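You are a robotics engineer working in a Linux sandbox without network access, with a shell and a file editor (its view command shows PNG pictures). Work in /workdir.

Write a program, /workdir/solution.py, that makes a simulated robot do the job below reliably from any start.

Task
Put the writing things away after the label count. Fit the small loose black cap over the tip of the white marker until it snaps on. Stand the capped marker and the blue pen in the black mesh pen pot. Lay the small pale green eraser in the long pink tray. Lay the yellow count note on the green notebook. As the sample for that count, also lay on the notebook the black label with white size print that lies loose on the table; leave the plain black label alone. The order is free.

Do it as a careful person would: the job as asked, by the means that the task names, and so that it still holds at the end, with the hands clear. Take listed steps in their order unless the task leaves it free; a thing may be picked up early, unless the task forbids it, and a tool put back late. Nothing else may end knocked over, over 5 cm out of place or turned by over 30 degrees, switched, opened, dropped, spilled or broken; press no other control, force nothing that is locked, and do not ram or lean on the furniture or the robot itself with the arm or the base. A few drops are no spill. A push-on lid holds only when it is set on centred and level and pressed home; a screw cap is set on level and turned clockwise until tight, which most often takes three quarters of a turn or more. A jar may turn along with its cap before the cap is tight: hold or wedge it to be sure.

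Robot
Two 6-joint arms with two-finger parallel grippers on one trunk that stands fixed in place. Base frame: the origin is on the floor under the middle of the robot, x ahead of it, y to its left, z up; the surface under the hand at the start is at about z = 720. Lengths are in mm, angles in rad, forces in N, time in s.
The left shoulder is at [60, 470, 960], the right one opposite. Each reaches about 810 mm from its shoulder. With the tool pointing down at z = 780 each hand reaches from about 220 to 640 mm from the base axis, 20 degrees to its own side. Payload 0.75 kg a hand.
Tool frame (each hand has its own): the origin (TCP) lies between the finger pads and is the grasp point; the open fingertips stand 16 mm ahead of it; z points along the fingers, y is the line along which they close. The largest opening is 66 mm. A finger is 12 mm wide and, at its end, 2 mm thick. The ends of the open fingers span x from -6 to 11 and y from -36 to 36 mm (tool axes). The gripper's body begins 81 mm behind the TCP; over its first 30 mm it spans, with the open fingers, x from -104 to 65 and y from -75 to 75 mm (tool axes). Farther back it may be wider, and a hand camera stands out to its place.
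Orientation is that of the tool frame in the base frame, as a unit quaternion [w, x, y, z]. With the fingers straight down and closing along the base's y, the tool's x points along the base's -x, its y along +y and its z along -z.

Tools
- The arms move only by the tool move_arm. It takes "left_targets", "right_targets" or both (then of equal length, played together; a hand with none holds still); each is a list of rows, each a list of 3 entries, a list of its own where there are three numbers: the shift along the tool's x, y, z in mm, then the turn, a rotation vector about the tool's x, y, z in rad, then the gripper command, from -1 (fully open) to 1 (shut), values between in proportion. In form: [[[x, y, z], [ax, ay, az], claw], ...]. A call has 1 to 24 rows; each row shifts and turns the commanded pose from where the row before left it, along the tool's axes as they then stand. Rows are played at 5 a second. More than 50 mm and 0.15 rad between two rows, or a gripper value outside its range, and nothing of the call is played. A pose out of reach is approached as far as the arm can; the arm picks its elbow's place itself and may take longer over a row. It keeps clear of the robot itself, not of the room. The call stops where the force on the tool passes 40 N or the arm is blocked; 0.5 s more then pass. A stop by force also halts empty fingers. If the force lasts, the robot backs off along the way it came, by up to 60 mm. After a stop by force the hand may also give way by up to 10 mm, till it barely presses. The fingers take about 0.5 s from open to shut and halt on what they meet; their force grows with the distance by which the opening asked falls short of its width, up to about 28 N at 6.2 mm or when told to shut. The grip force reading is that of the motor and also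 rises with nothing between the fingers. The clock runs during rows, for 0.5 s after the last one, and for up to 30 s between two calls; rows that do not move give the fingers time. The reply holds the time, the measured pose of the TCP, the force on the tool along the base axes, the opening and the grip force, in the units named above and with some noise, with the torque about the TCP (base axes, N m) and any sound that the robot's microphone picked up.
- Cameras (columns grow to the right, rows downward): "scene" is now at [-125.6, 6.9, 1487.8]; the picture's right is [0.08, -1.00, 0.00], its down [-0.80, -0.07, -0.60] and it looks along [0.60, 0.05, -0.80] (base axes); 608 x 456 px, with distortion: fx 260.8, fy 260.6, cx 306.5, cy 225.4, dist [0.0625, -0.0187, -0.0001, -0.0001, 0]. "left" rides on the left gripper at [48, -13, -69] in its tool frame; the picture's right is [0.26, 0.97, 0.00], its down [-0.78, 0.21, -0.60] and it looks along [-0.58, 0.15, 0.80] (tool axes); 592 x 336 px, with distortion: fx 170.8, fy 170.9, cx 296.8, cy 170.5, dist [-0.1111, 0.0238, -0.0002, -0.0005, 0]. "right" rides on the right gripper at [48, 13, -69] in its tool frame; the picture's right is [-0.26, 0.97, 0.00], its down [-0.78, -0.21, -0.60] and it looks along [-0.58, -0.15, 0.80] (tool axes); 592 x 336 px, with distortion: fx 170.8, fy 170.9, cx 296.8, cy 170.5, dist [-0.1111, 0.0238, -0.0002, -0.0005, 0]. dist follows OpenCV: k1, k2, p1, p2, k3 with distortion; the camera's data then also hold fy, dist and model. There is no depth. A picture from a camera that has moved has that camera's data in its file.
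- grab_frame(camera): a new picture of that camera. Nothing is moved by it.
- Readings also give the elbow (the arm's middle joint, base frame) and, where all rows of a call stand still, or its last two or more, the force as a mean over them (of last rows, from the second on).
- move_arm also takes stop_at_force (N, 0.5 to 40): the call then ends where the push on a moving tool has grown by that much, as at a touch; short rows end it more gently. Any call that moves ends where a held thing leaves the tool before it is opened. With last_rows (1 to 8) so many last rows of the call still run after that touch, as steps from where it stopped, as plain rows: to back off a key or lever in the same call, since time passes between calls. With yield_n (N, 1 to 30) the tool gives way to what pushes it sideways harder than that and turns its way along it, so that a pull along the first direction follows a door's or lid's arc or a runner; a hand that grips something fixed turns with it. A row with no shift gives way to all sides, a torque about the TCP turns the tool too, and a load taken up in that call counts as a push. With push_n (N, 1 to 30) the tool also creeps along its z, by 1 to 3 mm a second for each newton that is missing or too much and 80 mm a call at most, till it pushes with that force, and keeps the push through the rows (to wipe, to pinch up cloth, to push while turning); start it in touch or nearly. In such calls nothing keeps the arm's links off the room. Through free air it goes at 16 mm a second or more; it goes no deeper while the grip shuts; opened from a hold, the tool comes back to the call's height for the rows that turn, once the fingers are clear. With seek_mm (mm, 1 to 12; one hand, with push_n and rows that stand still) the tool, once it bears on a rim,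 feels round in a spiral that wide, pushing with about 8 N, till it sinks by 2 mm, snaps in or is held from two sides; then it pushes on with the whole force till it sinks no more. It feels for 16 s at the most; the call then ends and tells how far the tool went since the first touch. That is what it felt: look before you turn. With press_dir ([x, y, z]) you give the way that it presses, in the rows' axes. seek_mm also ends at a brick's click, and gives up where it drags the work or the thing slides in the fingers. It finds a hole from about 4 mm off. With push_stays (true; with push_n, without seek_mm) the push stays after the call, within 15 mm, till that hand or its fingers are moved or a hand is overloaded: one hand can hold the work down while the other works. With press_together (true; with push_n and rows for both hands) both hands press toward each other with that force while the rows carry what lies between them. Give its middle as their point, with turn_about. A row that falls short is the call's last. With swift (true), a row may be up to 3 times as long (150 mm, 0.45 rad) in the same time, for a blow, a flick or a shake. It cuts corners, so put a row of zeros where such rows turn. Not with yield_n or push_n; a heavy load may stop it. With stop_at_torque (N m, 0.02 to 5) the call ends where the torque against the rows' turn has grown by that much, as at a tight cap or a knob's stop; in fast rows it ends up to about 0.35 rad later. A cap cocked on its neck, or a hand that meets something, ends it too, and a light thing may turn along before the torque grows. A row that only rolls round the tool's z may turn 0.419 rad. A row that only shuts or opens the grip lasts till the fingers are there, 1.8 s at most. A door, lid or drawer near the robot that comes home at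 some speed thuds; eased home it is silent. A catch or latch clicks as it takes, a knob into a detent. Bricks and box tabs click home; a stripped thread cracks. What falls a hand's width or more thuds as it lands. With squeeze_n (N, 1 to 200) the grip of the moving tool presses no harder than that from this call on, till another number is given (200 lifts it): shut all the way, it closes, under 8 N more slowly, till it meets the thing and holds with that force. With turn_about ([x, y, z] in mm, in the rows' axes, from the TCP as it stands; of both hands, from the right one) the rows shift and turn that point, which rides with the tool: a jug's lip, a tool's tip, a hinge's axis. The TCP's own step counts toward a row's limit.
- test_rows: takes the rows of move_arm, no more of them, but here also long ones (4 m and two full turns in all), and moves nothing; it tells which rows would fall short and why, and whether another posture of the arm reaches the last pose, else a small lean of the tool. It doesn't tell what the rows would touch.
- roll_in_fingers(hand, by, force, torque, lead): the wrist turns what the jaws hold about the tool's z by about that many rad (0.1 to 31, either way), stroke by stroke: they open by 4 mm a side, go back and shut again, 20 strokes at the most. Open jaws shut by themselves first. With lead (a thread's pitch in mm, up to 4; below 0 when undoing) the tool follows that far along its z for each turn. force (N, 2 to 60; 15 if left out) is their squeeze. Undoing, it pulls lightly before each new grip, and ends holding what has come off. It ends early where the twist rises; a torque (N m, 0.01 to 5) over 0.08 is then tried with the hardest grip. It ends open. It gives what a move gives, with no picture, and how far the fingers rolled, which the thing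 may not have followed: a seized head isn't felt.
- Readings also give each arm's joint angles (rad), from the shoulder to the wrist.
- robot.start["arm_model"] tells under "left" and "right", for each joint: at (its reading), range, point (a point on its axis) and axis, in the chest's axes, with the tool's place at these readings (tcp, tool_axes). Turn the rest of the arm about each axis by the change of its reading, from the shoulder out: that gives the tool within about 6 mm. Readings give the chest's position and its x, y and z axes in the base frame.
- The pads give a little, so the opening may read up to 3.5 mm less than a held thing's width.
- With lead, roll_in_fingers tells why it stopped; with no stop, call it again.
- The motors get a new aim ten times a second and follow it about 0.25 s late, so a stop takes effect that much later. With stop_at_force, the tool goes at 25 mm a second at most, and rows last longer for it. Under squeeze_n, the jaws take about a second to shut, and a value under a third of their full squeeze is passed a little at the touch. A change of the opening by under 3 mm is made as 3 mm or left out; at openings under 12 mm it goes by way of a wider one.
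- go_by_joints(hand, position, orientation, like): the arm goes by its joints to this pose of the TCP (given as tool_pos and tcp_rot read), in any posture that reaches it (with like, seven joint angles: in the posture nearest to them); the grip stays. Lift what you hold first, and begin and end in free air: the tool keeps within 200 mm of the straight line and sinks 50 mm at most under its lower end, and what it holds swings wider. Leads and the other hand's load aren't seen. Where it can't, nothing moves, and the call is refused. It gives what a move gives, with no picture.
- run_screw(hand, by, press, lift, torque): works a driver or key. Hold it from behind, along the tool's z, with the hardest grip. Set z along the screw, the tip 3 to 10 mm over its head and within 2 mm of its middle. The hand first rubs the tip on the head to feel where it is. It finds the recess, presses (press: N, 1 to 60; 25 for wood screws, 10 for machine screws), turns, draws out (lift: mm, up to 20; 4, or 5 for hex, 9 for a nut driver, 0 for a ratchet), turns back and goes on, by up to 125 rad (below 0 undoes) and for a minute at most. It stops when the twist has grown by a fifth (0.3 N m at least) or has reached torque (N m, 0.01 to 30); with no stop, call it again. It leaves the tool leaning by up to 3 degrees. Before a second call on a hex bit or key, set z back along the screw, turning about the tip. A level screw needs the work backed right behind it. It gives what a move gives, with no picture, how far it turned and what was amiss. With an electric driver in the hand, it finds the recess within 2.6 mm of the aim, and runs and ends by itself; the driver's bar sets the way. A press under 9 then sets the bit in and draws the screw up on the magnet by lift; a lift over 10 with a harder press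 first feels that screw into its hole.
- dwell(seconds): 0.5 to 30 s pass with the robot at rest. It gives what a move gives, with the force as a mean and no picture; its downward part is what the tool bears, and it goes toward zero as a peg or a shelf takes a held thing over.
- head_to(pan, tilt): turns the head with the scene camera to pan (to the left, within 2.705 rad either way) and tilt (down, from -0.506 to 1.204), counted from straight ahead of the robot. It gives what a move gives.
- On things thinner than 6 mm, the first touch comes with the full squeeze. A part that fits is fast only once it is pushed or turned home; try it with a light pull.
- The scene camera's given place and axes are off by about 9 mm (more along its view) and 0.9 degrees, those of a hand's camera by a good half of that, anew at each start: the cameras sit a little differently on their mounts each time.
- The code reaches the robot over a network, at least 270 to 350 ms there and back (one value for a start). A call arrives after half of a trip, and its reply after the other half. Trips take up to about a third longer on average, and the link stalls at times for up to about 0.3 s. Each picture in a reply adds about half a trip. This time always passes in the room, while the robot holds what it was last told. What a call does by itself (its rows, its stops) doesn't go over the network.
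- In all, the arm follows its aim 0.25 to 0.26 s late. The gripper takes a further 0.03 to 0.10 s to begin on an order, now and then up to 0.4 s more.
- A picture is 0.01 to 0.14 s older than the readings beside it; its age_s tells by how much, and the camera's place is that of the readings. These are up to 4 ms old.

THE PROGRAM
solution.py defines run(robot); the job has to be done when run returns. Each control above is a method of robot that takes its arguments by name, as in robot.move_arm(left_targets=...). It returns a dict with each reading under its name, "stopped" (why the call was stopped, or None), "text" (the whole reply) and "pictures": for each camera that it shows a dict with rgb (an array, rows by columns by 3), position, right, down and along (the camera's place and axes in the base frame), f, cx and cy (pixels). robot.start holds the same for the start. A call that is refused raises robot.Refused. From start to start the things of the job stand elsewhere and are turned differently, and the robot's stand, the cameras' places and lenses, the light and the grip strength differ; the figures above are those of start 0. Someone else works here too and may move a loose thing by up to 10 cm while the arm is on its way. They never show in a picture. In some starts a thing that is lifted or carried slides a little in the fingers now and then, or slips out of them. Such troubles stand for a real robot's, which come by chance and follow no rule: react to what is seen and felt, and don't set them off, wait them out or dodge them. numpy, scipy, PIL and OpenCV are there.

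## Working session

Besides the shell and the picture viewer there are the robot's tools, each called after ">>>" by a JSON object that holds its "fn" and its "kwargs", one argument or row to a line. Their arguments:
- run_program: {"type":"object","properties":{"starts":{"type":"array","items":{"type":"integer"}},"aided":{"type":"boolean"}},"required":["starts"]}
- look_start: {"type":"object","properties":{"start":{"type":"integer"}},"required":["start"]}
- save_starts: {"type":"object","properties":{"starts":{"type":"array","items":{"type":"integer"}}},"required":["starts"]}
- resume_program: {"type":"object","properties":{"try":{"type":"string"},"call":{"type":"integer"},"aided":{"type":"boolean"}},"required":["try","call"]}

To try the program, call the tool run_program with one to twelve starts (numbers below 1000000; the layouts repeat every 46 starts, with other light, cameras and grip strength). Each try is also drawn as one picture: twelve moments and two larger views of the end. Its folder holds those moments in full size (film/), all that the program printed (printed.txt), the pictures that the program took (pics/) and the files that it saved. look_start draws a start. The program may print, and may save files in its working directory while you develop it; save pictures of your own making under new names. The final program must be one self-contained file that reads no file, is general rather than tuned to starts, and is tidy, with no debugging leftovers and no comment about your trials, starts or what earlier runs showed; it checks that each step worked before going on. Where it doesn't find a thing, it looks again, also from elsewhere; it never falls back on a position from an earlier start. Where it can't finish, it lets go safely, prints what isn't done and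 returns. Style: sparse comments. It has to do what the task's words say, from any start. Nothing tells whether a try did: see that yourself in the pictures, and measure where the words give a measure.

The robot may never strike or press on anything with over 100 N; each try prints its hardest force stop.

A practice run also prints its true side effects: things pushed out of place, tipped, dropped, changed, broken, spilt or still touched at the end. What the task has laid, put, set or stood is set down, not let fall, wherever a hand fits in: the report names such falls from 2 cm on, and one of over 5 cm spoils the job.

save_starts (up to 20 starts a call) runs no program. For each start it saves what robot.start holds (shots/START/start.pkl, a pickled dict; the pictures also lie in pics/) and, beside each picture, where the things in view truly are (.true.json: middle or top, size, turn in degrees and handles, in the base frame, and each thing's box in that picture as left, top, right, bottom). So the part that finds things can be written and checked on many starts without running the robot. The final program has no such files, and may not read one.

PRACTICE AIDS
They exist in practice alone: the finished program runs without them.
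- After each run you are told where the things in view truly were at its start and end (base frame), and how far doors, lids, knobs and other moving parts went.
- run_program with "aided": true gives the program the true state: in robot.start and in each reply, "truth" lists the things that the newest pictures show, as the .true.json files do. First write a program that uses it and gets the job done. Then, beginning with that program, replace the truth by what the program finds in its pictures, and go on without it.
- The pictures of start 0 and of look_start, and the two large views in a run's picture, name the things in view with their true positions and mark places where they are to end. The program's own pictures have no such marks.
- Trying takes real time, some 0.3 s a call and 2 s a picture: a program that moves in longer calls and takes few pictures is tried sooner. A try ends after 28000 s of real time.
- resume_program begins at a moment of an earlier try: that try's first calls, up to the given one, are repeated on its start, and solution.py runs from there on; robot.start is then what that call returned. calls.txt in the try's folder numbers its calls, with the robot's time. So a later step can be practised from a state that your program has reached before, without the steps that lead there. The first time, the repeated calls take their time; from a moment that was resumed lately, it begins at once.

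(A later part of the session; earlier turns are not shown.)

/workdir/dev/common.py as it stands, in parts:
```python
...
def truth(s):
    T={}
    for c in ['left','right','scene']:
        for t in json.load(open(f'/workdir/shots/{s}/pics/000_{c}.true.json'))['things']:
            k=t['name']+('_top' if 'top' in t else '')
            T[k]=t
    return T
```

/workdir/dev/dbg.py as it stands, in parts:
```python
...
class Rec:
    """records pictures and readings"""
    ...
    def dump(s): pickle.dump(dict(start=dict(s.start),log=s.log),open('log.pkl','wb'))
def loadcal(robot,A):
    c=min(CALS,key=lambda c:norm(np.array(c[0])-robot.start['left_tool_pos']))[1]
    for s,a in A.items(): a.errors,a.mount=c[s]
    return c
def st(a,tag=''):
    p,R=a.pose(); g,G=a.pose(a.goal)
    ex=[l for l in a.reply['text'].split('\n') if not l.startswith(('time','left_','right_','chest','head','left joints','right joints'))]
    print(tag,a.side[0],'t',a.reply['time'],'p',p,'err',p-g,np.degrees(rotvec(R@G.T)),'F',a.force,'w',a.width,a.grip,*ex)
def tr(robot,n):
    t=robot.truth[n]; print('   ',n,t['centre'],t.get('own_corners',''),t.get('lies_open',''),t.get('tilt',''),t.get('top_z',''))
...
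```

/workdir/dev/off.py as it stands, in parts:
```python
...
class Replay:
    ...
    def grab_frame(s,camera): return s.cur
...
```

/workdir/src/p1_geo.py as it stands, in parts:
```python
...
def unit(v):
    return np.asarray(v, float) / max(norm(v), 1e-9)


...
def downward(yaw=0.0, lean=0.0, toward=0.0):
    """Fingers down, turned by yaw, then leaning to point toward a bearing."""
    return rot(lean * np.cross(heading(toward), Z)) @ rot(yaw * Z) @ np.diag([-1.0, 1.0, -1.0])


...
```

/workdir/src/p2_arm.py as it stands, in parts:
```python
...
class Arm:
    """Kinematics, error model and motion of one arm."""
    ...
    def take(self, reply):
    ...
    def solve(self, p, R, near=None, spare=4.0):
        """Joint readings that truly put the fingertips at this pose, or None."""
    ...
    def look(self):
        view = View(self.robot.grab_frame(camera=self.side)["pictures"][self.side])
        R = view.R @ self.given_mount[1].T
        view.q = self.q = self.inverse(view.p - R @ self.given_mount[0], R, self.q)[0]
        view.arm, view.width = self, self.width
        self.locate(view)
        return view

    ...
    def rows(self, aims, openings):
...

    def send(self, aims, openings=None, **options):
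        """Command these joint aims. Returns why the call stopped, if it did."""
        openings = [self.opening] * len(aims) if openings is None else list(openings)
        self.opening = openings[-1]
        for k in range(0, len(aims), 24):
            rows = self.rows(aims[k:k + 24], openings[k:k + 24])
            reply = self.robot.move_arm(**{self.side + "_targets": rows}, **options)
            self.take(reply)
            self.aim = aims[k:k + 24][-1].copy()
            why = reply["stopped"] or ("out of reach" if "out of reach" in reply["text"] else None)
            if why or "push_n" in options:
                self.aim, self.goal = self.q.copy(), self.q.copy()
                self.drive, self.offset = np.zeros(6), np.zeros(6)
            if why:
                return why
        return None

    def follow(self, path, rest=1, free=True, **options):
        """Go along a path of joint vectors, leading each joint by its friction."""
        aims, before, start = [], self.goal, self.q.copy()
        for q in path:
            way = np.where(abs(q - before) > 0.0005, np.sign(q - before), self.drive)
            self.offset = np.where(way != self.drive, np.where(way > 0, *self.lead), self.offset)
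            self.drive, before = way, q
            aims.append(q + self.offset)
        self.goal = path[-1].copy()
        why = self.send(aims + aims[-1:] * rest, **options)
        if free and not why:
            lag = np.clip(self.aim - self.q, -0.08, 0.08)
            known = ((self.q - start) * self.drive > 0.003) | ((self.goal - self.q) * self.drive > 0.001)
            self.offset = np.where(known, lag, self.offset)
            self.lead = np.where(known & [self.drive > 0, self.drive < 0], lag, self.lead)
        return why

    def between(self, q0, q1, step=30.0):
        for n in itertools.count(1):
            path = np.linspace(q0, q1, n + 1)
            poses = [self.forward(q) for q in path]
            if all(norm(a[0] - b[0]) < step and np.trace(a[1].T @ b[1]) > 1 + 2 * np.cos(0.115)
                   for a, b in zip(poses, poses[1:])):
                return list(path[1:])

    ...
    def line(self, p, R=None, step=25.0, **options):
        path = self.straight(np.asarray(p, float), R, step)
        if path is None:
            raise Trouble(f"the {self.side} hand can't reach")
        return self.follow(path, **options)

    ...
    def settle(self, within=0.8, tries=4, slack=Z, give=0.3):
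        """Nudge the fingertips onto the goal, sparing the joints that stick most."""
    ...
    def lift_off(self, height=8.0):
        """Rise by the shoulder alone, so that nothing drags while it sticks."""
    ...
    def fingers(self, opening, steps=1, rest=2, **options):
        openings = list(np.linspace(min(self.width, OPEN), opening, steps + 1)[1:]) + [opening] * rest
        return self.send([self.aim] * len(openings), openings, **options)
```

```bash
cd /workdir && cat src/p3_calib.py; cat dev/mk.py dev/dbg.py dev/off.py dev/common.py dev/cal1.py dev/mont.py
```

```text
# ---------------------------------------------------------------- calibration

def finger_edges(width):
    """Straight silhouette edges of the fingers, in the fingertip frame."""
    for side in (-1, 1):
        def back(b):
            return np.array([-5.1 - 0.33 * b, side * (width / 2 + 0.09 * b), -b])

        def front(b):
            return np.array([5.1 + 0.21 * b, side * (width / 2 + 0.44 + 0.42 * b), -b])
        yield np.linspace(back(2), back(40), 16), -side
        yield np.linspace([-3.5, side * width / 2, 0], [3.5, side * width / 2, 0], 8), side
        yield np.linspace(front(4), front(24), 12), side


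def fit_mount(arm, views):
    """Find where the camera sits relative to the fingertips, from their outline."""
    image = np.mean([v.rgb[..., 0].astype(np.float32) - 0.5 * v.rgb[..., 2] for v in views], 0)
    image = cv2.GaussianBlur(image, (0, 0), 0.7)
    lens = View(arm.robot.start["pictures"][arm.side])
    p0, R0 = arm.given_mount[0] - TIP, arm.given_mount[1]
    edges = list(finger_edges(np.mean([v.width for v in views])))

    def outline(x):
        lens.p, lens.R = p0 + x[:3], rot(x[3:]) @ R0
        points, normals = [], []
        for edge, side in edges:
            uv = lens.project(edge)
            t = np.gradient(uv, axis=0)
            points.append(uv)
            normals.append(side * np.c_[t[:, 1], -t[:, 0]] / np.linalg.norm(t, axis=1)[:, None])
        return np.vstack(points), np.vstack(normals)

    def brightness(uv):
        return map_coordinates(image, [uv[..., 1], uv[..., 0]], order=1)

    def contrast(x):
        uv, n = outline(np.r_[x, 0, 0, 0])
        return np.sum(brightness(uv + 3 * n) - brightness(uv - 3 * n))

    x = np.r_[max(itertools.product(np.arange(-12, 13, 2), np.arange(-12, 13, 2), np.arange(-21, 22, 3)),
                  key=contrast), 0.0, 0.0, 0.0]
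    for reach in (5, 3, 2):
        uv, n = outline(x)
        probe = uv[:, None] + np.arange(-reach, reach + 0.1, 0.1)[None, :, None] * n[:, None]
        rise = brightness(probe + 0.6 * n[:, None]) - brightness(probe - 0.6 * n[:, None])
        seen = probe[np.arange(len(uv)), rise.argmax(1)]

        def misfit(x):
            uv, n = outline(x)
            return np.r_[((uv - seen) * n).sum(1), x[3:] / 0.012]
        x = least_squares(misfit, x, loss="cauchy", f_scale=reach / 4).x
    arm.mount = p0 + x[:3], rot(x[3:]) @ R0


def woody(rgb):
    r, g, b = np.moveaxis(rgb.astype(np.float32), -1, 0)
    return (r > 1.17 * g + 3) & (g > 1.06 * b) & (r > 35)


def table_texture(view, points, step):
    """Band-passed top view of the table, and where it can be trusted."""
    rgb = view.sample(points)
    smooth = cv2.GaussianBlur(rgb, (0, 0), 1).astype(np.float32)
    wood = woody(smooth)
    ok = view.sees(points) & (view.p[2] - TABLE > 0.42 * np.linalg.norm(points - view.p, axis=-1))
    if step < 2.5:
        wood |= smooth[..., 1] > 2 * smooth[..., 2] + 40
        raised = (smooth[..., 2] > smooth[..., 0] + 15) | (smooth.min(-1) > 1.3 * np.median(smooth[wood & ok][:, 0]))
        raised = grow(shrink(raised, 2 / step), 14 / step)
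        ok &= shrink(grow(wood & ok, 9 / step), 12 / step) & ~raised
    weight = ok.astype(np.float32)
    log = np.log(rgb.astype(np.float32) + 15) * weight[..., None]

    def blurred(sigma):
        return cv2.GaussianBlur(log, (0, 0), sigma) / (cv2.GaussianBlur(weight, (0, 0), sigma)[..., None] + 1e-4)
    if step < 2:
        return (blurred(0.9) - blurred(4))[..., :2].mean(-1) * weight, ok, wood
    return (blurred(0.9) - blurred(8)) * weight[..., None], ok, wood


def match_views(views, step, half, reach, least):
    """Pairs of rays that see the same patch of the table."""
    points = grid(130, 680, -540, 420, step)
    maps = [table_texture(v, points, step) for v in views]
    size = (2 * half + 1,) * 2
    usable = [(cv2.blur(ok.astype(np.float32), size) > 0.97) & (cv2.blur(wood.astype(np.float32), size) > 0.4)
              & (step > 2 or hasattr(v, "arm")) for v, (_, ok, wood) in zip(views, maps)]
    rng, pairs, m = np.random.default_rng(0), [], half + reach
    for a, b in itertools.product(range(m, points.shape[0] - m, half), range(m, points.shape[1] - m, half)):
        seen = list(rng.permutation([k for k, u in enumerate(usable) if u[a, b]]))
        for i, j in zip(seen, seen[1:] + seen[:1]):
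            patch = maps[i][0][a - half:a + half + 1, b - half:b + half + 1]
            if i == j or (step > 2.5 and patch.std() < 0.08):
                continue
            s = cv2.matchTemplate(maps[j][0][a - m:a + m + 1, b - m:b + m + 1], patch, cv2.TM_CCOEFF_NORMED)
            _, top, _, (v, u) = cv2.minMaxLoc(s)
            if top < least or not (0 < u < 2 * reach and 0 < v < 2 * reach):
                continue
            s = s[u - 1:u + 2, v - 1:v + 2].astype(float)
            mixed = (s[2, 0] + s[0, 2] - s[2, 2] - s[0, 0]) / 4
            curve = np.array([[2 * top - s[2, 1] - s[0, 1], mixed], [mixed, 2 * top - s[1, 2] - s[1, 0]]])
            sharp, axes = np.linalg.eigh(curve)
            if sharp[0] > 1e-4:
                fine = np.clip(np.linalg.solve(curve, [(s[2, 1] - s[0, 1]) / 2, (s[1, 2] - s[1, 0]) / 2]), -1, 1)
                there = points[a, b] + step * np.r_[fine + [u - reach, v - reach], 0]
                weight = (axes * np.sqrt(sharp / (1.02 - top))) @ axes.T / step * (1 if step > 2 else 3)
                pairs.append((i, j, (points[a, b] - views[i].p) @ views[i].R,
                              (there - views[j].p) @ views[j].R, weight))
    return [np.array(column) for column in zip(*pairs)]


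def table_hits(p, R, rays):
    """Where camera rays meet the table, and how that changes with the camera's pose."""
    d = np.einsum("nij,nj->ni", R, rays)
    v = d * ((TABLE - p[:, 2]) / d[:, 2])[:, None]
    change = np.concatenate([np.tile(np.eye(3), (len(v), 1, 1)),
                             np.stack([np.cross(axis, v) for axis in np.eye(3)], -1)], -1)
    return (p + v)[:, :2], change[:, :2] - (d[:, :2] / d[:, 2:])[:, :, None] * change[:, 2:]


def calibrate(arms, views):
    """Fit both arms' errors and the head camera's pose so that all pictures of the table agree."""
    n, k = len(views), len(Arm.SPREAD)
    fixed = [(v.p, v.R) for v in views]
    own = [[0.35] * 3 + [0.0012] * 3 if hasattr(v, "arm") else [9.0] * 3 + [0.015] * 3 for v in views]
    spread = np.r_[Arm.SPREAD, Arm.SPREAD, np.ravel(own)]
    x = np.r_[arms[0].errors, arms[1].errors, np.zeros(6 * n)]

    def place():
        chain = np.zeros((6 * n, len(x)))
        chain[:, 2 * k:] = np.eye(6 * n)
        for i, view in enumerate(views):
            p, R = fixed[i]
            if hasattr(view, "arm"):
                first = k * arms.index(view.arm)
                p, R = view.arm.camera(view.q, x[first:first + k])
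                for j in range(k):
                    p1, R1 = view.arm.camera(view.q, x[first:first + k] + 1e-4 * np.eye(k)[j])
                    chain[6 * i:6 * i + 6, first + j] = np.r_[p1 - p, cv2.Rodrigues(R1 @ R.T)[0].ravel()] / 1e-4
            shift = x[2 * k + 6 * i:2 * k + 6 * i + 6]
            view.p, view.R = p + shift[:3], rot(shift[3:]) @ R
        return chain

    place()
    for stage in ((3, 10, 16, 0.6), (3, 10, 7, 0.6), (2.1, 10, 5, 0.6), (1.3, 13, 5, 0.5), (1.1, 14, 3, 0.5)):
        pairs = match_views(views, *stage)
        if not pairs or len(pairs[0]) < 40:
            raise Trouble("too little of the table was seen")
        i, j, ray_i, ray_j, weight = pairs
        for _ in range(12):
            chain = place()
            p, R = np.array([v.p for v in views]), np.array([v.R for v in views])
            (hit_i, d_i), (hit_j, d_j) = table_hits(p[i], R[i], ray_i), table_hits(p[j], R[j], ray_j)
            r = np.einsum("nab,nb->na", weight, hit_i - hit_j)
            size = np.linalg.norm(r, axis=1)
            scale = max(1.0, 1.5 * np.median(size))
            w = 1 / np.sqrt(scale ** 2 + size ** 2)
            J = np.zeros((len(i), 2, n, 6))
            J[np.arange(len(i)), :, i], J[np.arange(len(i)), :, j] = weight @ d_i, -weight @ d_j
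            for m in (i, j):  # lowering the cameras must not pass for a better fit
                J[np.arange(len(i)), :, m, 2] -= r / (p[i, 2] + p[j, 2] - 2 * TABLE)[:, None]
            J = (J * w[:, None, None, None]).reshape(-1, 6 * n)
            x = x - np.linalg.solve(chain.T @ (J.T @ J) @ chain + np.diag(spread ** -2.0),
                                    chain.T @ (J.T @ (r * w[:, None]).ravel()) + x / spread ** 2)
        place()
    arms[0].errors, arms[1].errors = x[:k], x[k:2 * k]
    return float(np.median(size)), len(size)


import sys,glob,pickle,base64,os
# mk.py [test file] [calibration runs...]
s=''.join(open(f).read() for f in sorted(glob.glob('/workdir/src/p*.py')))
if len(sys.argv)>1:
    s+=open('/workdir/dev/dbg.py').read()
    C=[]
    for r in sys.argv[2:]:
        C.append((pickle.load(open(f'/workdir/runs/{r}/log.pkl','rb'))['start']['left_tool_pos'],pickle.load(open(f'/workdir/dev/{r}.cal','rb'))))
    s+=f"import base64\nCALS=pickle.loads(base64.b64decode({base64.b64encode(pickle.dumps(C))!r}))\n"
    s+=open(sys.argv[1]).read()
open('/workdir/solution.py','w').write(s.rstrip()+'\n')
import pickle
np.set_printoptions(precision=1,suppress=True,linewidth=200)
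def TT(rep):
    return {x['name']+('_top' if 'top' in x else ''):x for x in rep['truth']}
class Rec:
    """records pictures and readings"""
    def __init__(s,r): s._r=r; s.start=r.start; s.Refused=r.Refused; s.log=[]; s.truth=TT(r.start) if 'truth' in r.start else {}
    def __getattr__(s,n):
        def f(**kw):
            rep=getattr(s._r,n)(**kw); s.log.append((n,kw,dict(rep)))
            if rep.get('truth'): s.truth.update(TT(rep))
            return rep
        return f
    def dump(s): pickle.dump(dict(start=dict(s.start),log=s.log),open('log.pkl','wb'))
def loadcal(robot,A):
    c=min(CALS,key=lambda c:norm(np.array(c[0])-robot.start['left_tool_pos']))[1]
    for s,a in A.items(): a.errors,a.mount=c[s]
    return c
def st(a,tag=''):
    p,R=a.pose(); g,G=a.pose(a.goal)
    ex=[l for l in a.reply['text'].split('\n') if not l.startswith(('time','left_','right_','chest','head','left joints','right joints'))]
    print(tag,a.side[0],'t',a.reply['time'],'p',p,'err',p-g,np.degrees(rotvec(R@G.T)),'F',a.force,'w',a.width,a.grip,*ex)
def tr(robot,n):
    t=robot.truth[n]; print('   ',n,t['centre'],t.get('own_corners',''),t.get('lies_open',''),t.get('tilt',''),t.get('top_z',''))
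def sheet(robot,a,n,tag=''):
    a.look(); t=robot.truth[n]; c=np.array(t['own_corners']); e=[norm(c[i]-c[i-1]) for i in range(4)]
    print('   ',tag,t['centre'],'edges',np.array(e),'open',t['lies_open'],'top',t['top_z'],'w',a.width,a.grip)
    k=int(np.argmax(e)); return c.mean(0),bearing(c[k]-c[k-1])
import sys,pickle,time,importlib; sys.path.insert(0,'/workdir/dev')
import glob
src=''.join(open(f).read() for f in sorted(glob.glob('/workdir/src/p*.py')))
exec(compile(src,'src','exec'))
np.set_printoptions(precision=1,suppress=True,linewidth=200)
class Replay:
    def __init__(s,run):
        D=pickle.load(open(f'/workdir/runs/{run}/log.pkl','rb')); s.start=D['start']; s.log=D['log']; s.truth={}
        for rep in [s.start]+[l[2] for l in s.log]:
            for t in rep.get('truth') or []: s.truth.setdefault(t['name']+('_top' if 'top' in t else ''),t)
    def grab_frame(s,camera): return s.cur
    def views(s,arms):
        out=[]
        for n,kw,rep in s.log:
            if n=='grab_frame':
                s.cur=rep; c=kw['camera']
                out.append(View(rep['pictures'][c]) if c=='scene' else arms[c].look())
            elif 'left_tool_pos' in rep:
                for a in arms.values(): a.take(rep)
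        return out
def lm_err(v,T):
    out=[]
    for n,z in(('lone size label',720.7),('tape tag',721),('stray blank label',720.7)):
        if n not in T: continue
        p=np.mean(T[n]['own_corners'],0) if 'own_corners' in T[n] else np.array(T[n]['centre'])
        if (v.p[2]-720)/norm(p-v.p)<0.55: continue
        G=grid(p[0]-25,p[0]+25,p[1]-25,p[1]+25,.5,z)
        if not v.sees(G).all(): continue
        o=v.sample(G).astype(float); d=np.linalg.norm(o-np.median(o.reshape(-1,3),0),axis=-1); b=(d>0.5*np.percentile(d,97)).astype(np.uint8)
        n_,lab,st,ce=cv2.connectedComponentsWithStats(b); i=1+np.argmax(st[1:,4])
        mo=cv2.moments(cv2.convexHull(np.argwhere(lab==i).astype(np.int32)))
        if 200<mo['m00']/4<600: out.append((n[:4],np.array([mo['m10'],mo['m01']])/mo['m00']*.5-25))
    return out
import pickle, json, numpy as np, cv2
def load(s):
    return pickle.load(open(f'/workdir/shots/{s}/start.pkl','rb'))
def truth(s):
    T={}
    for c in ['left','right','scene']:
        for t in json.load(open(f'/workdir/shots/{s}/pics/000_{c}.true.json'))['things']:
            k=t['name']+('_top' if 'top' in t else '')
            T[k]=t
    return T
from off import *
for run in sys.argv[1:]:
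    r=Replay(run); A={s:Arm(r,s) for s in('left','right')}; V=r.views(A); t=time.time()
    use=[V[0]]+V[1:8]+V[11:18]
    for s,a in A.items(): fit_mount(a,[v for v in use[1:] if v.arm is a])
    for v in V[1:]: v.arm.locate(v)
    t1=time.time(); q=calibrate(list(A.values()),use)
    print(run,q,'time',round(t1-t,1),round(time.time()-t1,1))
    for s,a in A.items():
        print('  ',s,'mount',a.mount[0]-a.given_mount[0]+TIP,np.degrees(rotvec(a.mount[1]@a.given_mount[1].T)),'off',np.degrees(a.errors[:6]),'tool',a.errors[12:15])
        E={}
        for v in V[1:]:
            if v.arm is a:
                a.locate(v)
                for n,e in lm_err(v,r.truth): E.setdefault(n,[]).append(e)
        print('      ',*[f'{n} {np.median(e,0)} sd{np.std(e,0)} n{len(e)}' for n,e in E.items()])
    pickle.dump({s:(a.errors,a.mount) for s,a in A.items()}|{'scene':(V[0].p,V[0].R)},open(f'/workdir/dev/{run}.cal','wb'))
import sys,cv2,numpy as np,glob
# usage: mont.py out cols scale files...  (file may end with @x0,y0,x1,y1)
out,cols,sc=sys.argv[1],int(sys.argv[2]),float(sys.argv[3])
ims=[]
for a in sys.argv[4:]:
    pat,_,crop=a.partition('@')
    for f in sorted(glob.glob(pat)):
        im=cv2.imread(f)
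        if crop:
            x0,y0,x1,y1=map(int,crop.split(',')); im=im[y0:y1,x0:x1]
        im=cv2.resize(im,None,fx=sc,fy=sc,interpolation=cv2.INTER_CUBIC if sc>=1 else cv2.INTER_AREA)
        p=f.split('/'); lab=(p[1][-8:]+' ' if len(p)>2 else '')+p[-1][:-4]
        cv2.putText(im,lab,(2,11),0,0.4,(0,255,255),1)
        ims.append(im)
h=max(i.shape[0] for i in ims); w=max(i.shape[1] for i in ims)
rows=-(-len(ims)//cols)
M=np.zeros((rows*h,cols*w,3),np.uint8)
for k,i in enumerate(ims): M[k//cols*h:k//cols*h+i.shape[0],k%cols*w:k%cols*w+i.shape[1]]=i
cv2.imwrite('/workdir/dev/v/'+out+'.png',M); print(M.shape,len(ims))
```

View /workdir/start0/pics/000_scene.png

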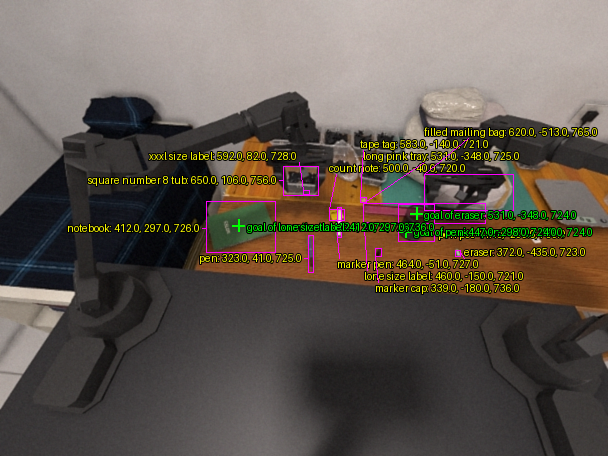

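```bash
cd /workdir && cat dev/t.py && ls runs/005_start0 runs/005_start0/pics && python3 -c "
import sys; sys.path.insert(0,'dev')
from common import *
T=truth(0)
for k,v in T.items(): print(k,{a:b for a,b in v.items() if a not in('name','box')})
"
```

```text
def run(robot):
    robot=Rec(robot); A={s:Arm(robot,s) for s in('left','right')}; loadcal(robot,A)
    L,R=A['left'],A['right']; N='lone size label'
    L.follow(L.between(L.goal,L.solve(np.array([240,470,960.]),downward())))
    D=downward(np.radians(111)); p=np.array([461.8,-150.5,720])
    R.opening=30; R.follow(R.between(R.goal,R.solve(p+[0,0,150],D))); R.line(p+[0,0,40])
    for w,F,close in((19,10,8),(19,10,0),(30,5,8),(30,5,0),(15,16,0)):
        print('TRIAL',w,F,close)
        c,ang=sheet(robot,R,N,'before'); p=at_height(c,720)+[1.8,-.5,0]; D=downward(ang%np.pi+np.pi/2)
        R.opening=w; R.line(p+[0,0,35],D); R.line(p+[0,0,12],step=10); R.settle(); R.line(p+[0,0,2.5],step=4); R.settle(); st(R)
        R.press(-F*Z); st(R)
        R.fingers(close,steps=1,rest=0); st(R); sheet(robot,R,N,'shut')
        R.lift_off(); st(R); R.line(p+[0,0,25],D,step=6); st(R); sheet(robot,R,N,'lifted')
        R.line(p+[0,0,4],D,step=6); R.fingers(30); R.line(p+[0,0,40],D); sheet(robot,R,N,'free'); robot.dwell(seconds=5)
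    sheet(robot,R,N,'end')
    robot.dump()
runs/005_start0:
calls.txt
film
film.png
log.pkl
pics
printed.txt
solution.py

runs/005_start0/pics:
000_left.json
000_left.png
000_right.json
000_right.png
000_scene.json
000_scene.png
005_scene.json
005_scene.png
007_left.json
007_left.png
010_left.json
010_left.png
012_left.json
012_left.png
015_left.json
015_left.png
017_left.json
017_left.png
020_left.json
020_left.png
022_left.json
022_left.png
025_left.json
025_left.png
027_left.json
027_left.png
030_left.json
030_left.png
034_right.json
034_right.png
036_right.json
036_right.png
039_right.json
039_right.png
042_right.json
042_right.png
044_right.json
044_right.png
047_right.json
047_right.png
049_right.json
049_right.png
052_right.json
052_right.png
054_right.json
054_right.png
057_right.json
057_right.png
marker pen {'centre': [464.0, -51.0, 727.0], 'size': [14.0, 14.0, 129.0], 'yaw': -90.0, 'tilt': 90, 'foot_top_z': [718.0, 735.0]}
pen pot_top {'top': [447.0, -298.0, 724.0], 'size': [55.0, 55.0], 'yaw': 97.0}
pen {'centre': [323.0, 41.0, 725.0], 'size': [142.0, 12.0, 10.0], 'yaw': -172.0, 'tilt': 0, 'foot_top_z': [720.0, 730.0]}
eraser {'centre': [372.0, -435.0, 723.0], 'size': [24.0, 10.0, 7.0], 'yaw': 3.0, 'tilt': 0, 'foot_top_z': [720.0, 727.0]}
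pen tray_top {'top': [531.0, -348.0, 724.0], 'size': [412.0, 35.0], 'yaw': 89.0}
count note {'centre': [500.0, -40.0, 720.0], 'corners': [[529.0, -53.0, 721.0], [515.0, -12.0, 721.0], [471.0, -27.0, 721.0], [486.0, -68.0, 720.0]], 'top_z': 721.0, 'own_corners': [[471.0, -27.0, 721.0], [486.0, -68.0, 720.0], [529.0, -53.0, 721.0], [515.0, -12.0, 721.0]], 'lies_open': 1.0}
notebook {'centre': [412.0, 297.0, 726.0], 'size': [155.0, 210.0, 13.0], 'yaw': 27.0, 'tilt': 0, 'foot_top_z': [720.0, 733.0]}
lone size label {'centre': [460.0, -150.0, 721.0], 'corners': [[474.0, -152.0, 721.0], [469.0, -139.0, 721.0], [446.0, -148.0, 721.0], [451.0, -161.0, 721.0]], 'top_z': 721.0, 'own_corners': [[446.0, -148.0, 721.0], [451.0, -161.0, 721.0], [474.0, -152.0, 721.0], [469.0, -139.0, 721.0]], 'lies_open': 1.0}
pen pot {'centre': [447.0, -298.0, 769.0], 'size': [80.0, 80.0, 98.0], 'yaw': 97.0, 'tilt': 0, 'foot_top_z': [720.0, 818.0]}
marker cap {'centre': [339.0, -180.0, 736.0], 'size': [14.0, 16.0, 33.0], 'yaw': -90.0, 'tilt': 0, 'foot_top_z': [720.0, 753.0]}
long pink tray {'centre': [531.0, -348.0, 725.0], 'size': [420.0, 43.0, 11.0], 'yaw': 89.0, 'tilt': 0, 'foot_top_z': [720.0, 731.0]}
xxxl size label {'centre': [592.0, 82.0, 728.0], 'corners': [[598.0, 70.0, 733.0], [598.0, 94.0, 730.0], [586.0, 93.0, 725.0], [585.0, 70.0, 726.0]], 'top_z': 733.0, 'own_corners': [[598.0, 94.0, 730.0], [586.0, 93.0, 725.0], [585.0, 70.0, 726.0], [598.0, 70.0, 733.0]], 'lies_open': 1.0}
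tape tag {'centre': [583.0, -140.0, 721.0], 'size': [20.0, 26.0, 0.0], 'yaw': -72.0, 'tilt': 0, 'foot_top_z': [721.0, 721.0]}
square number 8 tub {'centre': [650.0, 106.0, 756.0], 'size': [159.0, 159.0, 72.0], 'yaw': -90.0, 'tilt': 0, 'foot_top_z': [720.0, 792.0]}
filled mailing bag {'centre': [620.0, -513.0, 765.0], 'corners': [[659.0, -633.0, 770.0], [638.0, -359.0, 791.0], [589.0, -384.0, 756.0], [588.0, -637.0, 737.0]], 'top_z': 821.0}
```

```bash
cd /workdir && python3 dev/mont.py a 2 1.6 "runs/005_start*/pics/005_scene.png@120,60,600,300" && python3 dev/mont.py b 3 0.9 "runs/005_start1/pics/0[0-5][0-9]_right.png" 
```

```text
(1152, 1536, 3) 6
(1208, 1599, 3) 11
```

View /workdir/dev/v/a.png

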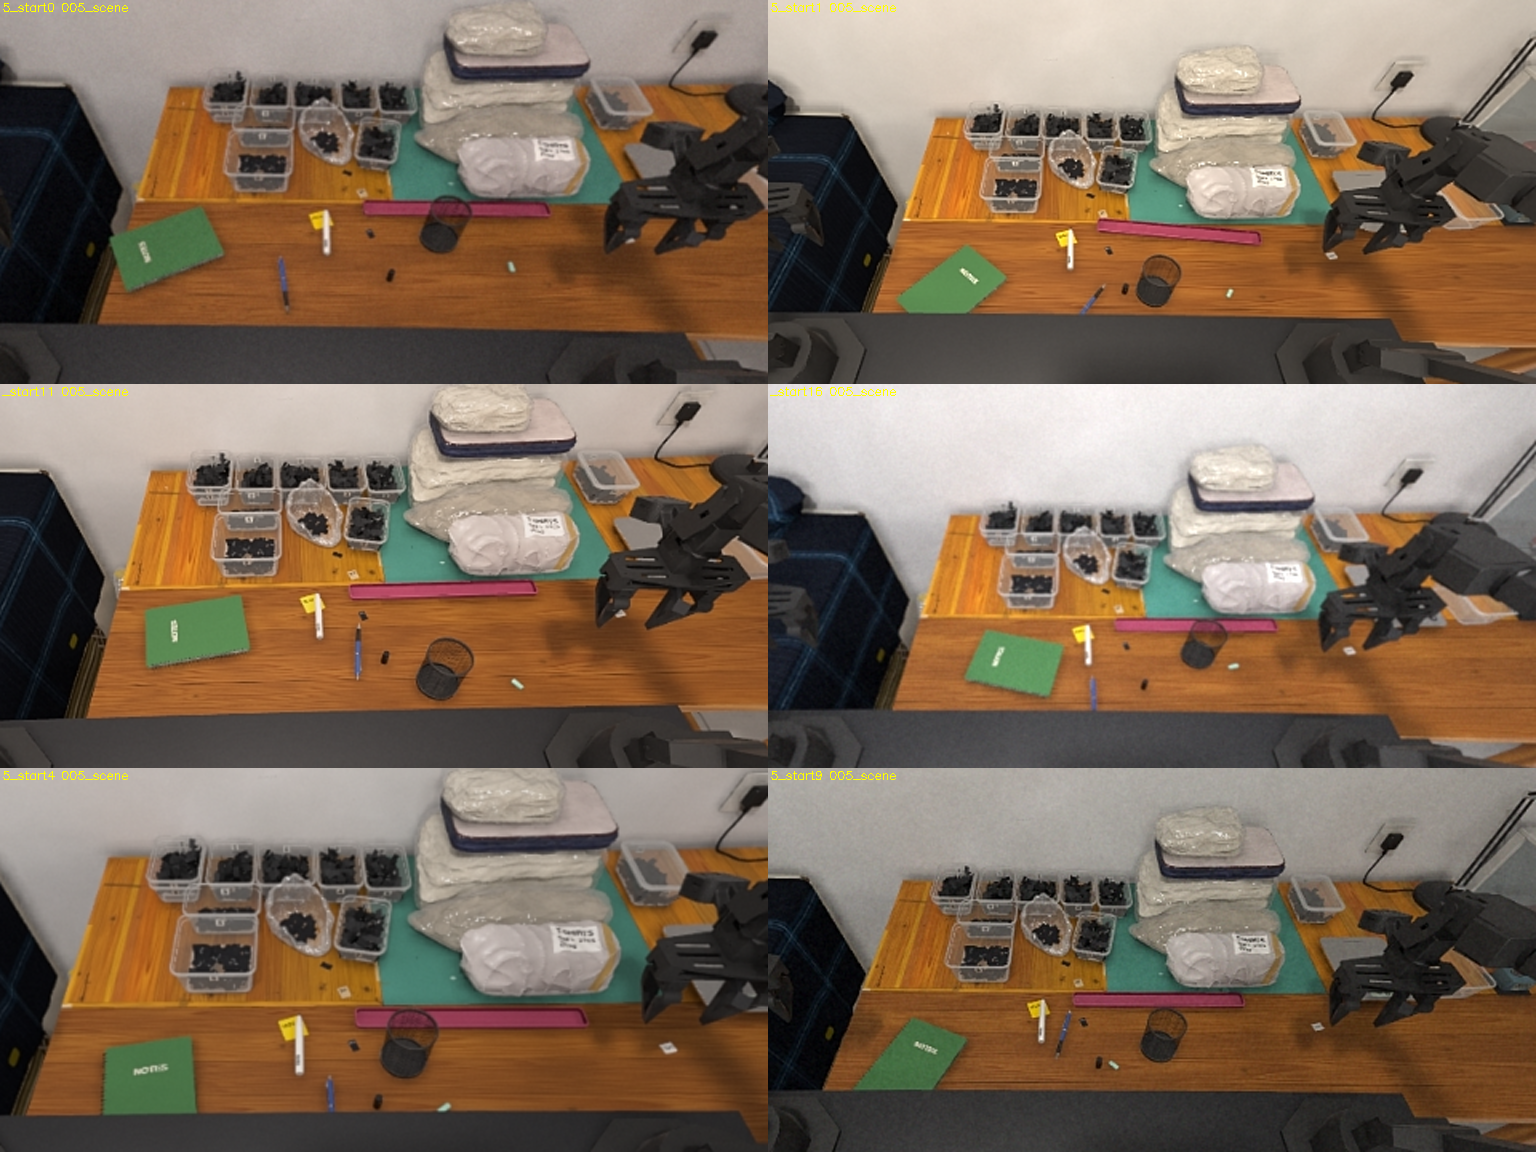

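View /workdir/dev/v/b.png

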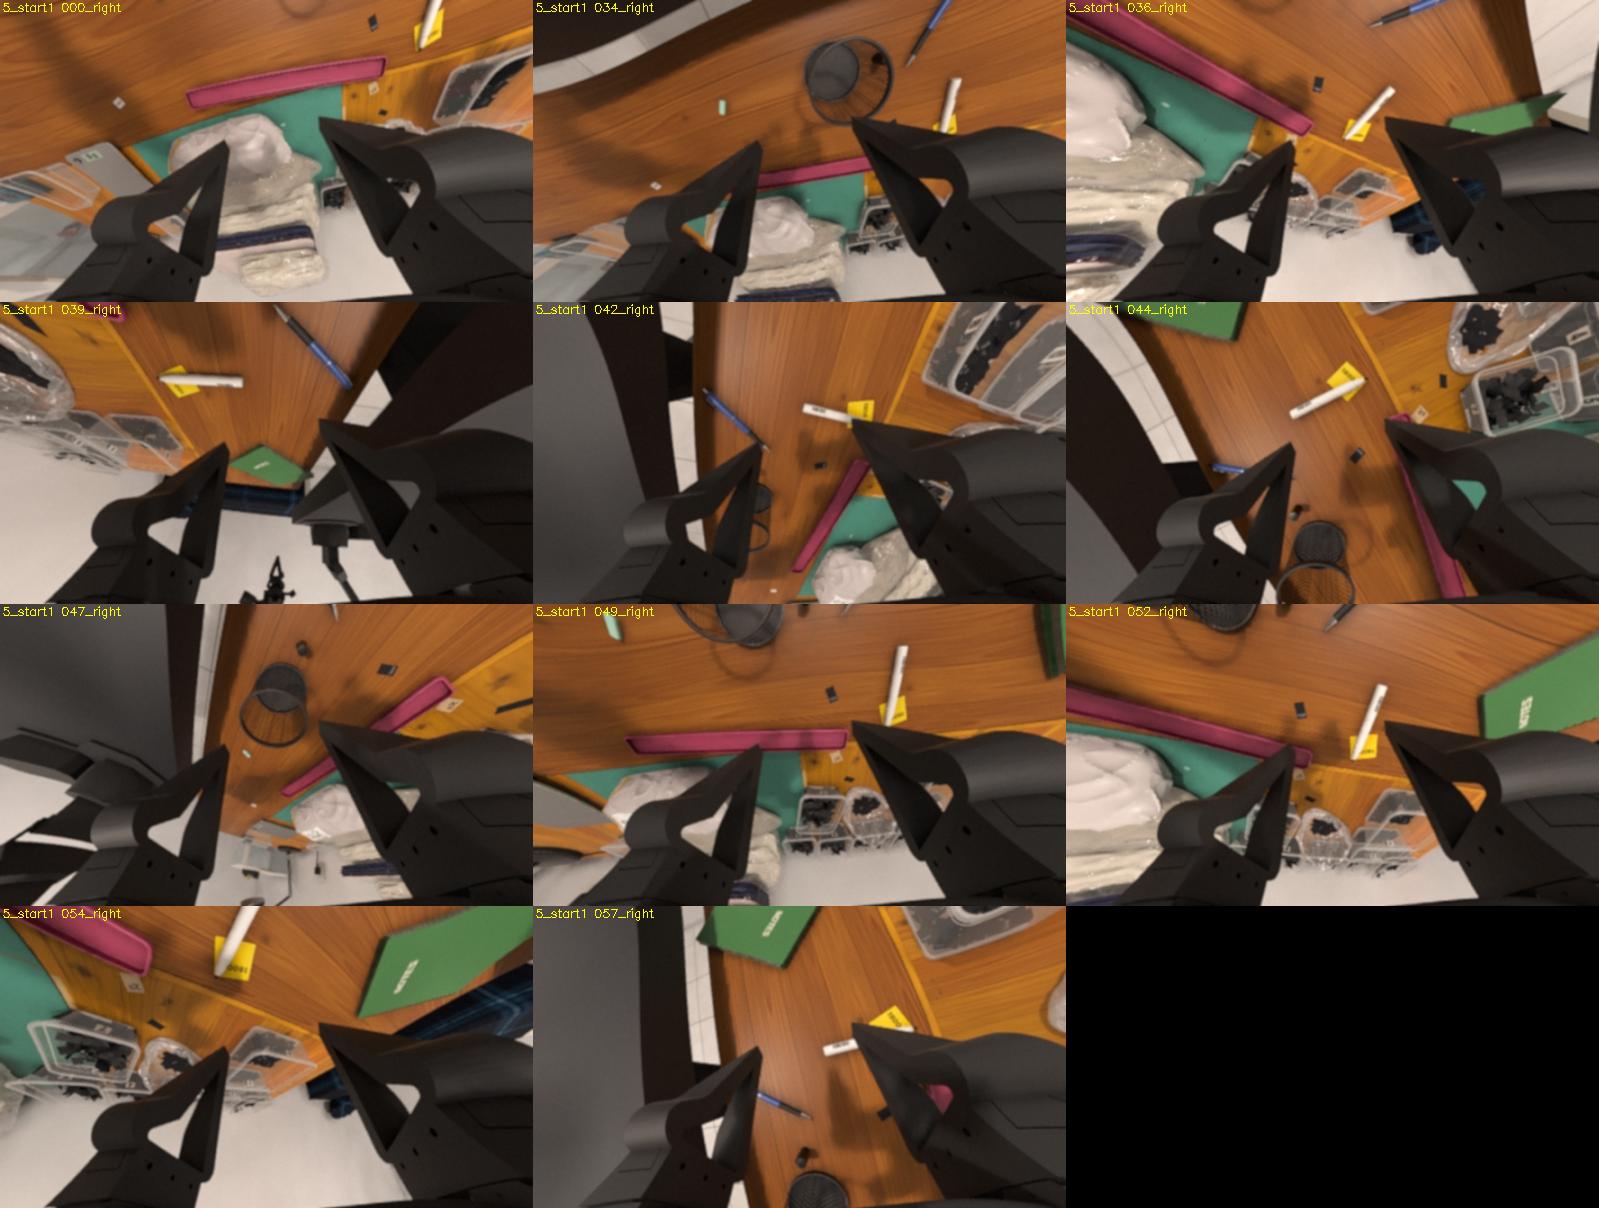

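```bash
cd /workdir && python3 - <<'E'
import re
s=open('src/p2_arm.py').read()
old=s[s.index("    def send(self"):s.index("    def follow(self")]
new='''    def send(self, aims, openings=None, **options):
        """Command these joint aims. Returns why the call stopped, if it did."""
        openings = [self.opening] * len(aims) if openings is None else openings
        self.opening = openings[-1]
        steps = [(q, opening) for before, aim, opening in zip([self.aim] + list(aims), aims, openings)
                 for q in self.between(before, aim, 48.0, 0.145)]
        for k in range(0, len(steps), 24):
            aims, openings = zip(*steps[k:k + 24])
            reply = self.robot.move_arm(**{self.side + "_targets": self.rows(aims, openings)}, **options)
            self.take(reply)
            self.aim = aims[-1].copy()
            why = reply["stopped"] or ("out of reach" if "out of reach" in reply["text"] else None)
            if why or "push_n" in options:
                self.aim, self.goal = self.q.copy(), self.q.copy()
                self.drive, self.offset = np.zeros(6), np.zeros(6)
            if why:
                return why
        return None

'''
s=s.replace(old,new)
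s=s.replace("def between(self, q0, q1, step=30.0):","def between(self, q0, q1, step=30.0, turn=0.115):").replace("2 * np.cos(0.115)","2 * np.cos(turn)")
open('src/p2_arm.py','w').write(s)
E
cat > dev/t.py <<'E'
def goto(a,p,R):
    q=a.solve(np.array(p,float),R); assert q is not None,(p,R)
    why=a.follow(a.between(a.goal,q))
    if why: print('STOP',why)
def frame(z,x):
    z=unit(z); x=unit(x-z*(x@z)); return np.c_[x,np.cross(z,x),z]
def run(robot):
    robot=Rec(robot); A={s:Arm(robot,s) for s in('left','right')}; loadcal(robot,A)
    L,R=A['left'],A['right']; G=np.array([1.8,-.5,0])
    try: body(robot,L,R,G)
    finally: robot.dump()
def body(robot,L,R,G):
    goto(R,(240,-470,960),downward())
    m=np.array([464,-51,727.])+G; g=m+[20,0,-4.5]
    D=downward(np.pi,np.radians(25),np.radians(-52))
    print(D)
    # closing line level
    z=unit([np.sin(.3),-np.sin(.33),-.9]); D=frame(z,X)
    D=downward(np.radians(172),np.radians(25),np.radians(-52))
    for yaw in range(0,360,30): print(yaw,L.solve(g,downward(np.radians(yaw),np.radians(25),np.radians(-52))))
    goto(L,g+[0,0,100]-30*D[:,2],D); L.look()
    goto(R,(341,-180,850),downward(np.radians(90))); R.line([341,-180,790]); R.look()
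    R.line([341,-180,765]);R.settle(); R.look()
    R.line([340.8,-180.5,738],step=8);R.settle(); st(R); R.fingers(0); st(R); R.look(); R.lift_off(); R.line([341,-180,860]); R.look(); tr(robot,'marker cap')
    a=unit([0,-1,1.])
    goto(L,(300,100,880),frame([0,-1,-1.],a))
    for x in (X,np.array([0,1,1.]),-X):
        q=R.solve(np.array([300,-20,900.]),frame(-a,x)); print(q)
        if q is None: continue
        R.follow(R.between(R.goal,q)); st(R); L.look(); R.look(); robot.grab_frame(camera='scene')
E
python3 dev/mk.py dev/t.py 005_start0
```

```text
(no output)
```

>>> {"fn": "run_program", "kwargs": {
  "starts": [0],
  "aided": true
}}

```text
start 0: the program ran to its end; ended at 66 s after 34 calls; force stops 0; side effects: marker/cap is still touched; picture: runs/010_start0/film.png
truly, at the start (base frame, mm): marker pen middle [464.0, -51.0, 727.0], turned -90.0 degrees; pen pot top [447.0, -298.0, 724.0], turned 97.0 degrees; pen middle [323.0, 41.0, 725.0], turned -172.0 degrees; eraser middle [372.0, -435.0, 723.0], turned 3.0 degrees; pen tray top [531.0, -348.0, 724.0], turned 89.0 degrees; count note middle [500.0, -40.0, 720.0], its own corners [[471.0, -27.0, 721.0], [486.0, -68.0, 720.0], [529.0, -53.0, 721.0], [515.0, -12.0, 721.0]], 100% lying open; notebook middle [412.0, 297.0, 726.0], turned 27.0 degrees; lone size label middle [460.0, -150.0, 721.0], its own corners [[446.0, -148.0, 721.0], [451.0, -161.0, 721.0], [474.0, -152.0, 721.0], [469.0, -139.0, 721.0]], 100% lying open; pen pot middle [447.0, -298.0, 769.0], turned 97.0 degrees; marker cap middle [339.0, -180.0, 736.0], turned -90.0 degrees; long pink tray middle [531.0, -348.0, 725.0], turned 89.0 degrees; xxxl size label middle [592.0, 82.0, 728.0], its own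 corners [[598.0, 94.0, 730.0], [586.0, 93.0, 725.0], [585.0, 70.0, 726.0], [598.0, 70.0, 733.0]], 100% lying open; tape tag middle [583.0, -140.0, 721.0], turned -72.0 degrees; square number 8 tub middle [650.0, 106.0, 756.0], turned -90.0 degrees; filled mailing bag middle [620.0, -513.0, 765.0]
truly, at the end (base frame, mm): marker pen middle [464.0, -51.0, 727.0], turned -90.0 degrees; pen pot top [447.0, -298.0, 724.0], turned 97.0 degrees; pen middle [323.0, 41.0, 725.0], turned -172.0 degrees; eraser middle [372.0, -435.0, 723.0], turned 3.0 degrees; count note middle [500.0, -40.0, 720.0], its own corners [[471.0, -27.0, 721.0], [486.0, -68.0, 720.0], [529.0, -53.0, 721.0], [515.0, -12.0, 721.0]], 100% lying open; notebook middle [412.0, 297.0, 726.0], turned 27.0 degrees; lone size label middle [460.0, -150.0, 721.0], its own corners [[446.0, -148.0, 721.0], [451.0, -161.0, 721.0], [474.0, -152.0, 721.0], [469.0, -139.0, 721.0]], 100% lying open; marker cap middle [297.0, -15.0, 905.0], turned 180.0 degrees; xxxl size label middle [592.0, 82.0, 728.0], its own corners [[598.0, 94.0, 730.0], [586.0, 93.0, 725.0], [585.0, 70.0, 726.0], [598.0, 70.0, 733.0]], 100% lying open; pen pot middle [447.0, -298.0, 769.0], turned 97.0 degrees; xxxl size label middle [600.0, 114.0, 729.0], its own corners [[609.0, 124.0, 730.0], [595.0, 127.0, 729.0], [591.0, 103.0, 728.0], [604.0, 101.0, 730.0]], 100% lying open; xxxl size label middle [598.0, 74.0, 729.0], its own corners [[594.0, 87.0, 727.0], [607.0, 85.0, 731.0], [603.0, 61.0, 731.0], [590.0, 63.0, 728.0]], 100% lying open; xxl size label middle [601.0, 98.0, 727.0], its own corners [[603.0, 84.0, 726.0], [590.0, 90.0, 725.0], [599.0, 112.0, 728.0], [612.0, 106.0, 728.0]], 100% lying open; xxxl size label middle [605.0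, 136.0, 730.0], its own corners [[609.0, 122.0, 731.0], [618.0, 132.0, 733.0], [602.0, 149.0, 728.0], [592.0, 139.0, 728.0]], 100% lying open; xxxl size label middle [607.0, 108.0, 731.0], its own corners [[599.0, 97.0, 732.0], [593.0, 109.0, 732.0], [615.0, 119.0, 730.0], [621.0, 106.0, 730.0]], 100% lying open; xxxl size label middle [611.0, 107.0, 732.0], its own corners [[598.0, 105.0, 733.0], [607.0, 94.0, 734.0], [625.0, 110.0, 730.0], [615.0, 121.0, 731.0]], 100% lying open
[[ 1.  -0.   0.3]
 [ 0.  -0.9 -0.3]
 [ 0.3  0.3 -0.9]]
0 None
30 None
60 None
90 None
120 None
150 None
180 None
210 None
240 None
270 None
300 None
330 None
 r t 30.5 p [ 341.4 -180.2  737.1] err [ 0.6  0.3 -0.9] [ 0.2 -0.6 -0.2] F [-1.  -0.2  3.9] w 66.0 0.1
 r t 32.5 p [ 341.1 -180.6  737. ] err [ 0.3 -0.1 -1. ] [ 0.1 -0.5 -0.2] F [-2.1 -3.2  5. ] w 15.4 28.3
    marker cap [342.0, -176.0, 864.0]   0 
None
[0.9 0.3 1.9 1.1 0.6 1.6]
 r t 58.5 p [302.5 -19.7 899.7] err [ 2.5  0.3 -0.3] [ 0.2 -0.1 -0.4] F [11.  11.  -6.7] w 15.4 28.2
[0.9 0.3 1.9 1.1 0.6 0. ]
 r t 64.1 p [299.9 -18.7 903.8] err [-0.1  1.3  3.8] [ 0.3 -0.2 -0.2] F [-2.2  0.2 -8.3] w 15.4 28.0
```

```bash
cd /workdir && ls runs/010_start0/pics/*.png && python3 dev/mont.py a 3 0.9 "runs/010_start0/pics/0*[1-9]_*t.png" "runs/010_start0/pics/0[1-3]0_*t.png" "runs/010_start0/pics/03*_scene.png@0,0,592,336"
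```

```text
runs/010_start0/pics/000_left.png
runs/010_start0/pics/000_right.png
runs/010_start0/pics/000_scene.png
runs/010_start0/pics/005_left.png
runs/010_start0/pics/009_right.png
runs/010_start0/pics/015_right.png
runs/010_start0/pics/024_right.png
runs/010_start0/pics/029_right.png
runs/010_start0/pics/037_left.png
runs/010_start0/pics/038_right.png
runs/010_start0/pics/039_scene.png
runs/010_start0/pics/041_left.png
runs/010_start0/pics/042_right.png
runs/010_start0/pics/044_scene.png
(1208, 1599, 3) 10
```

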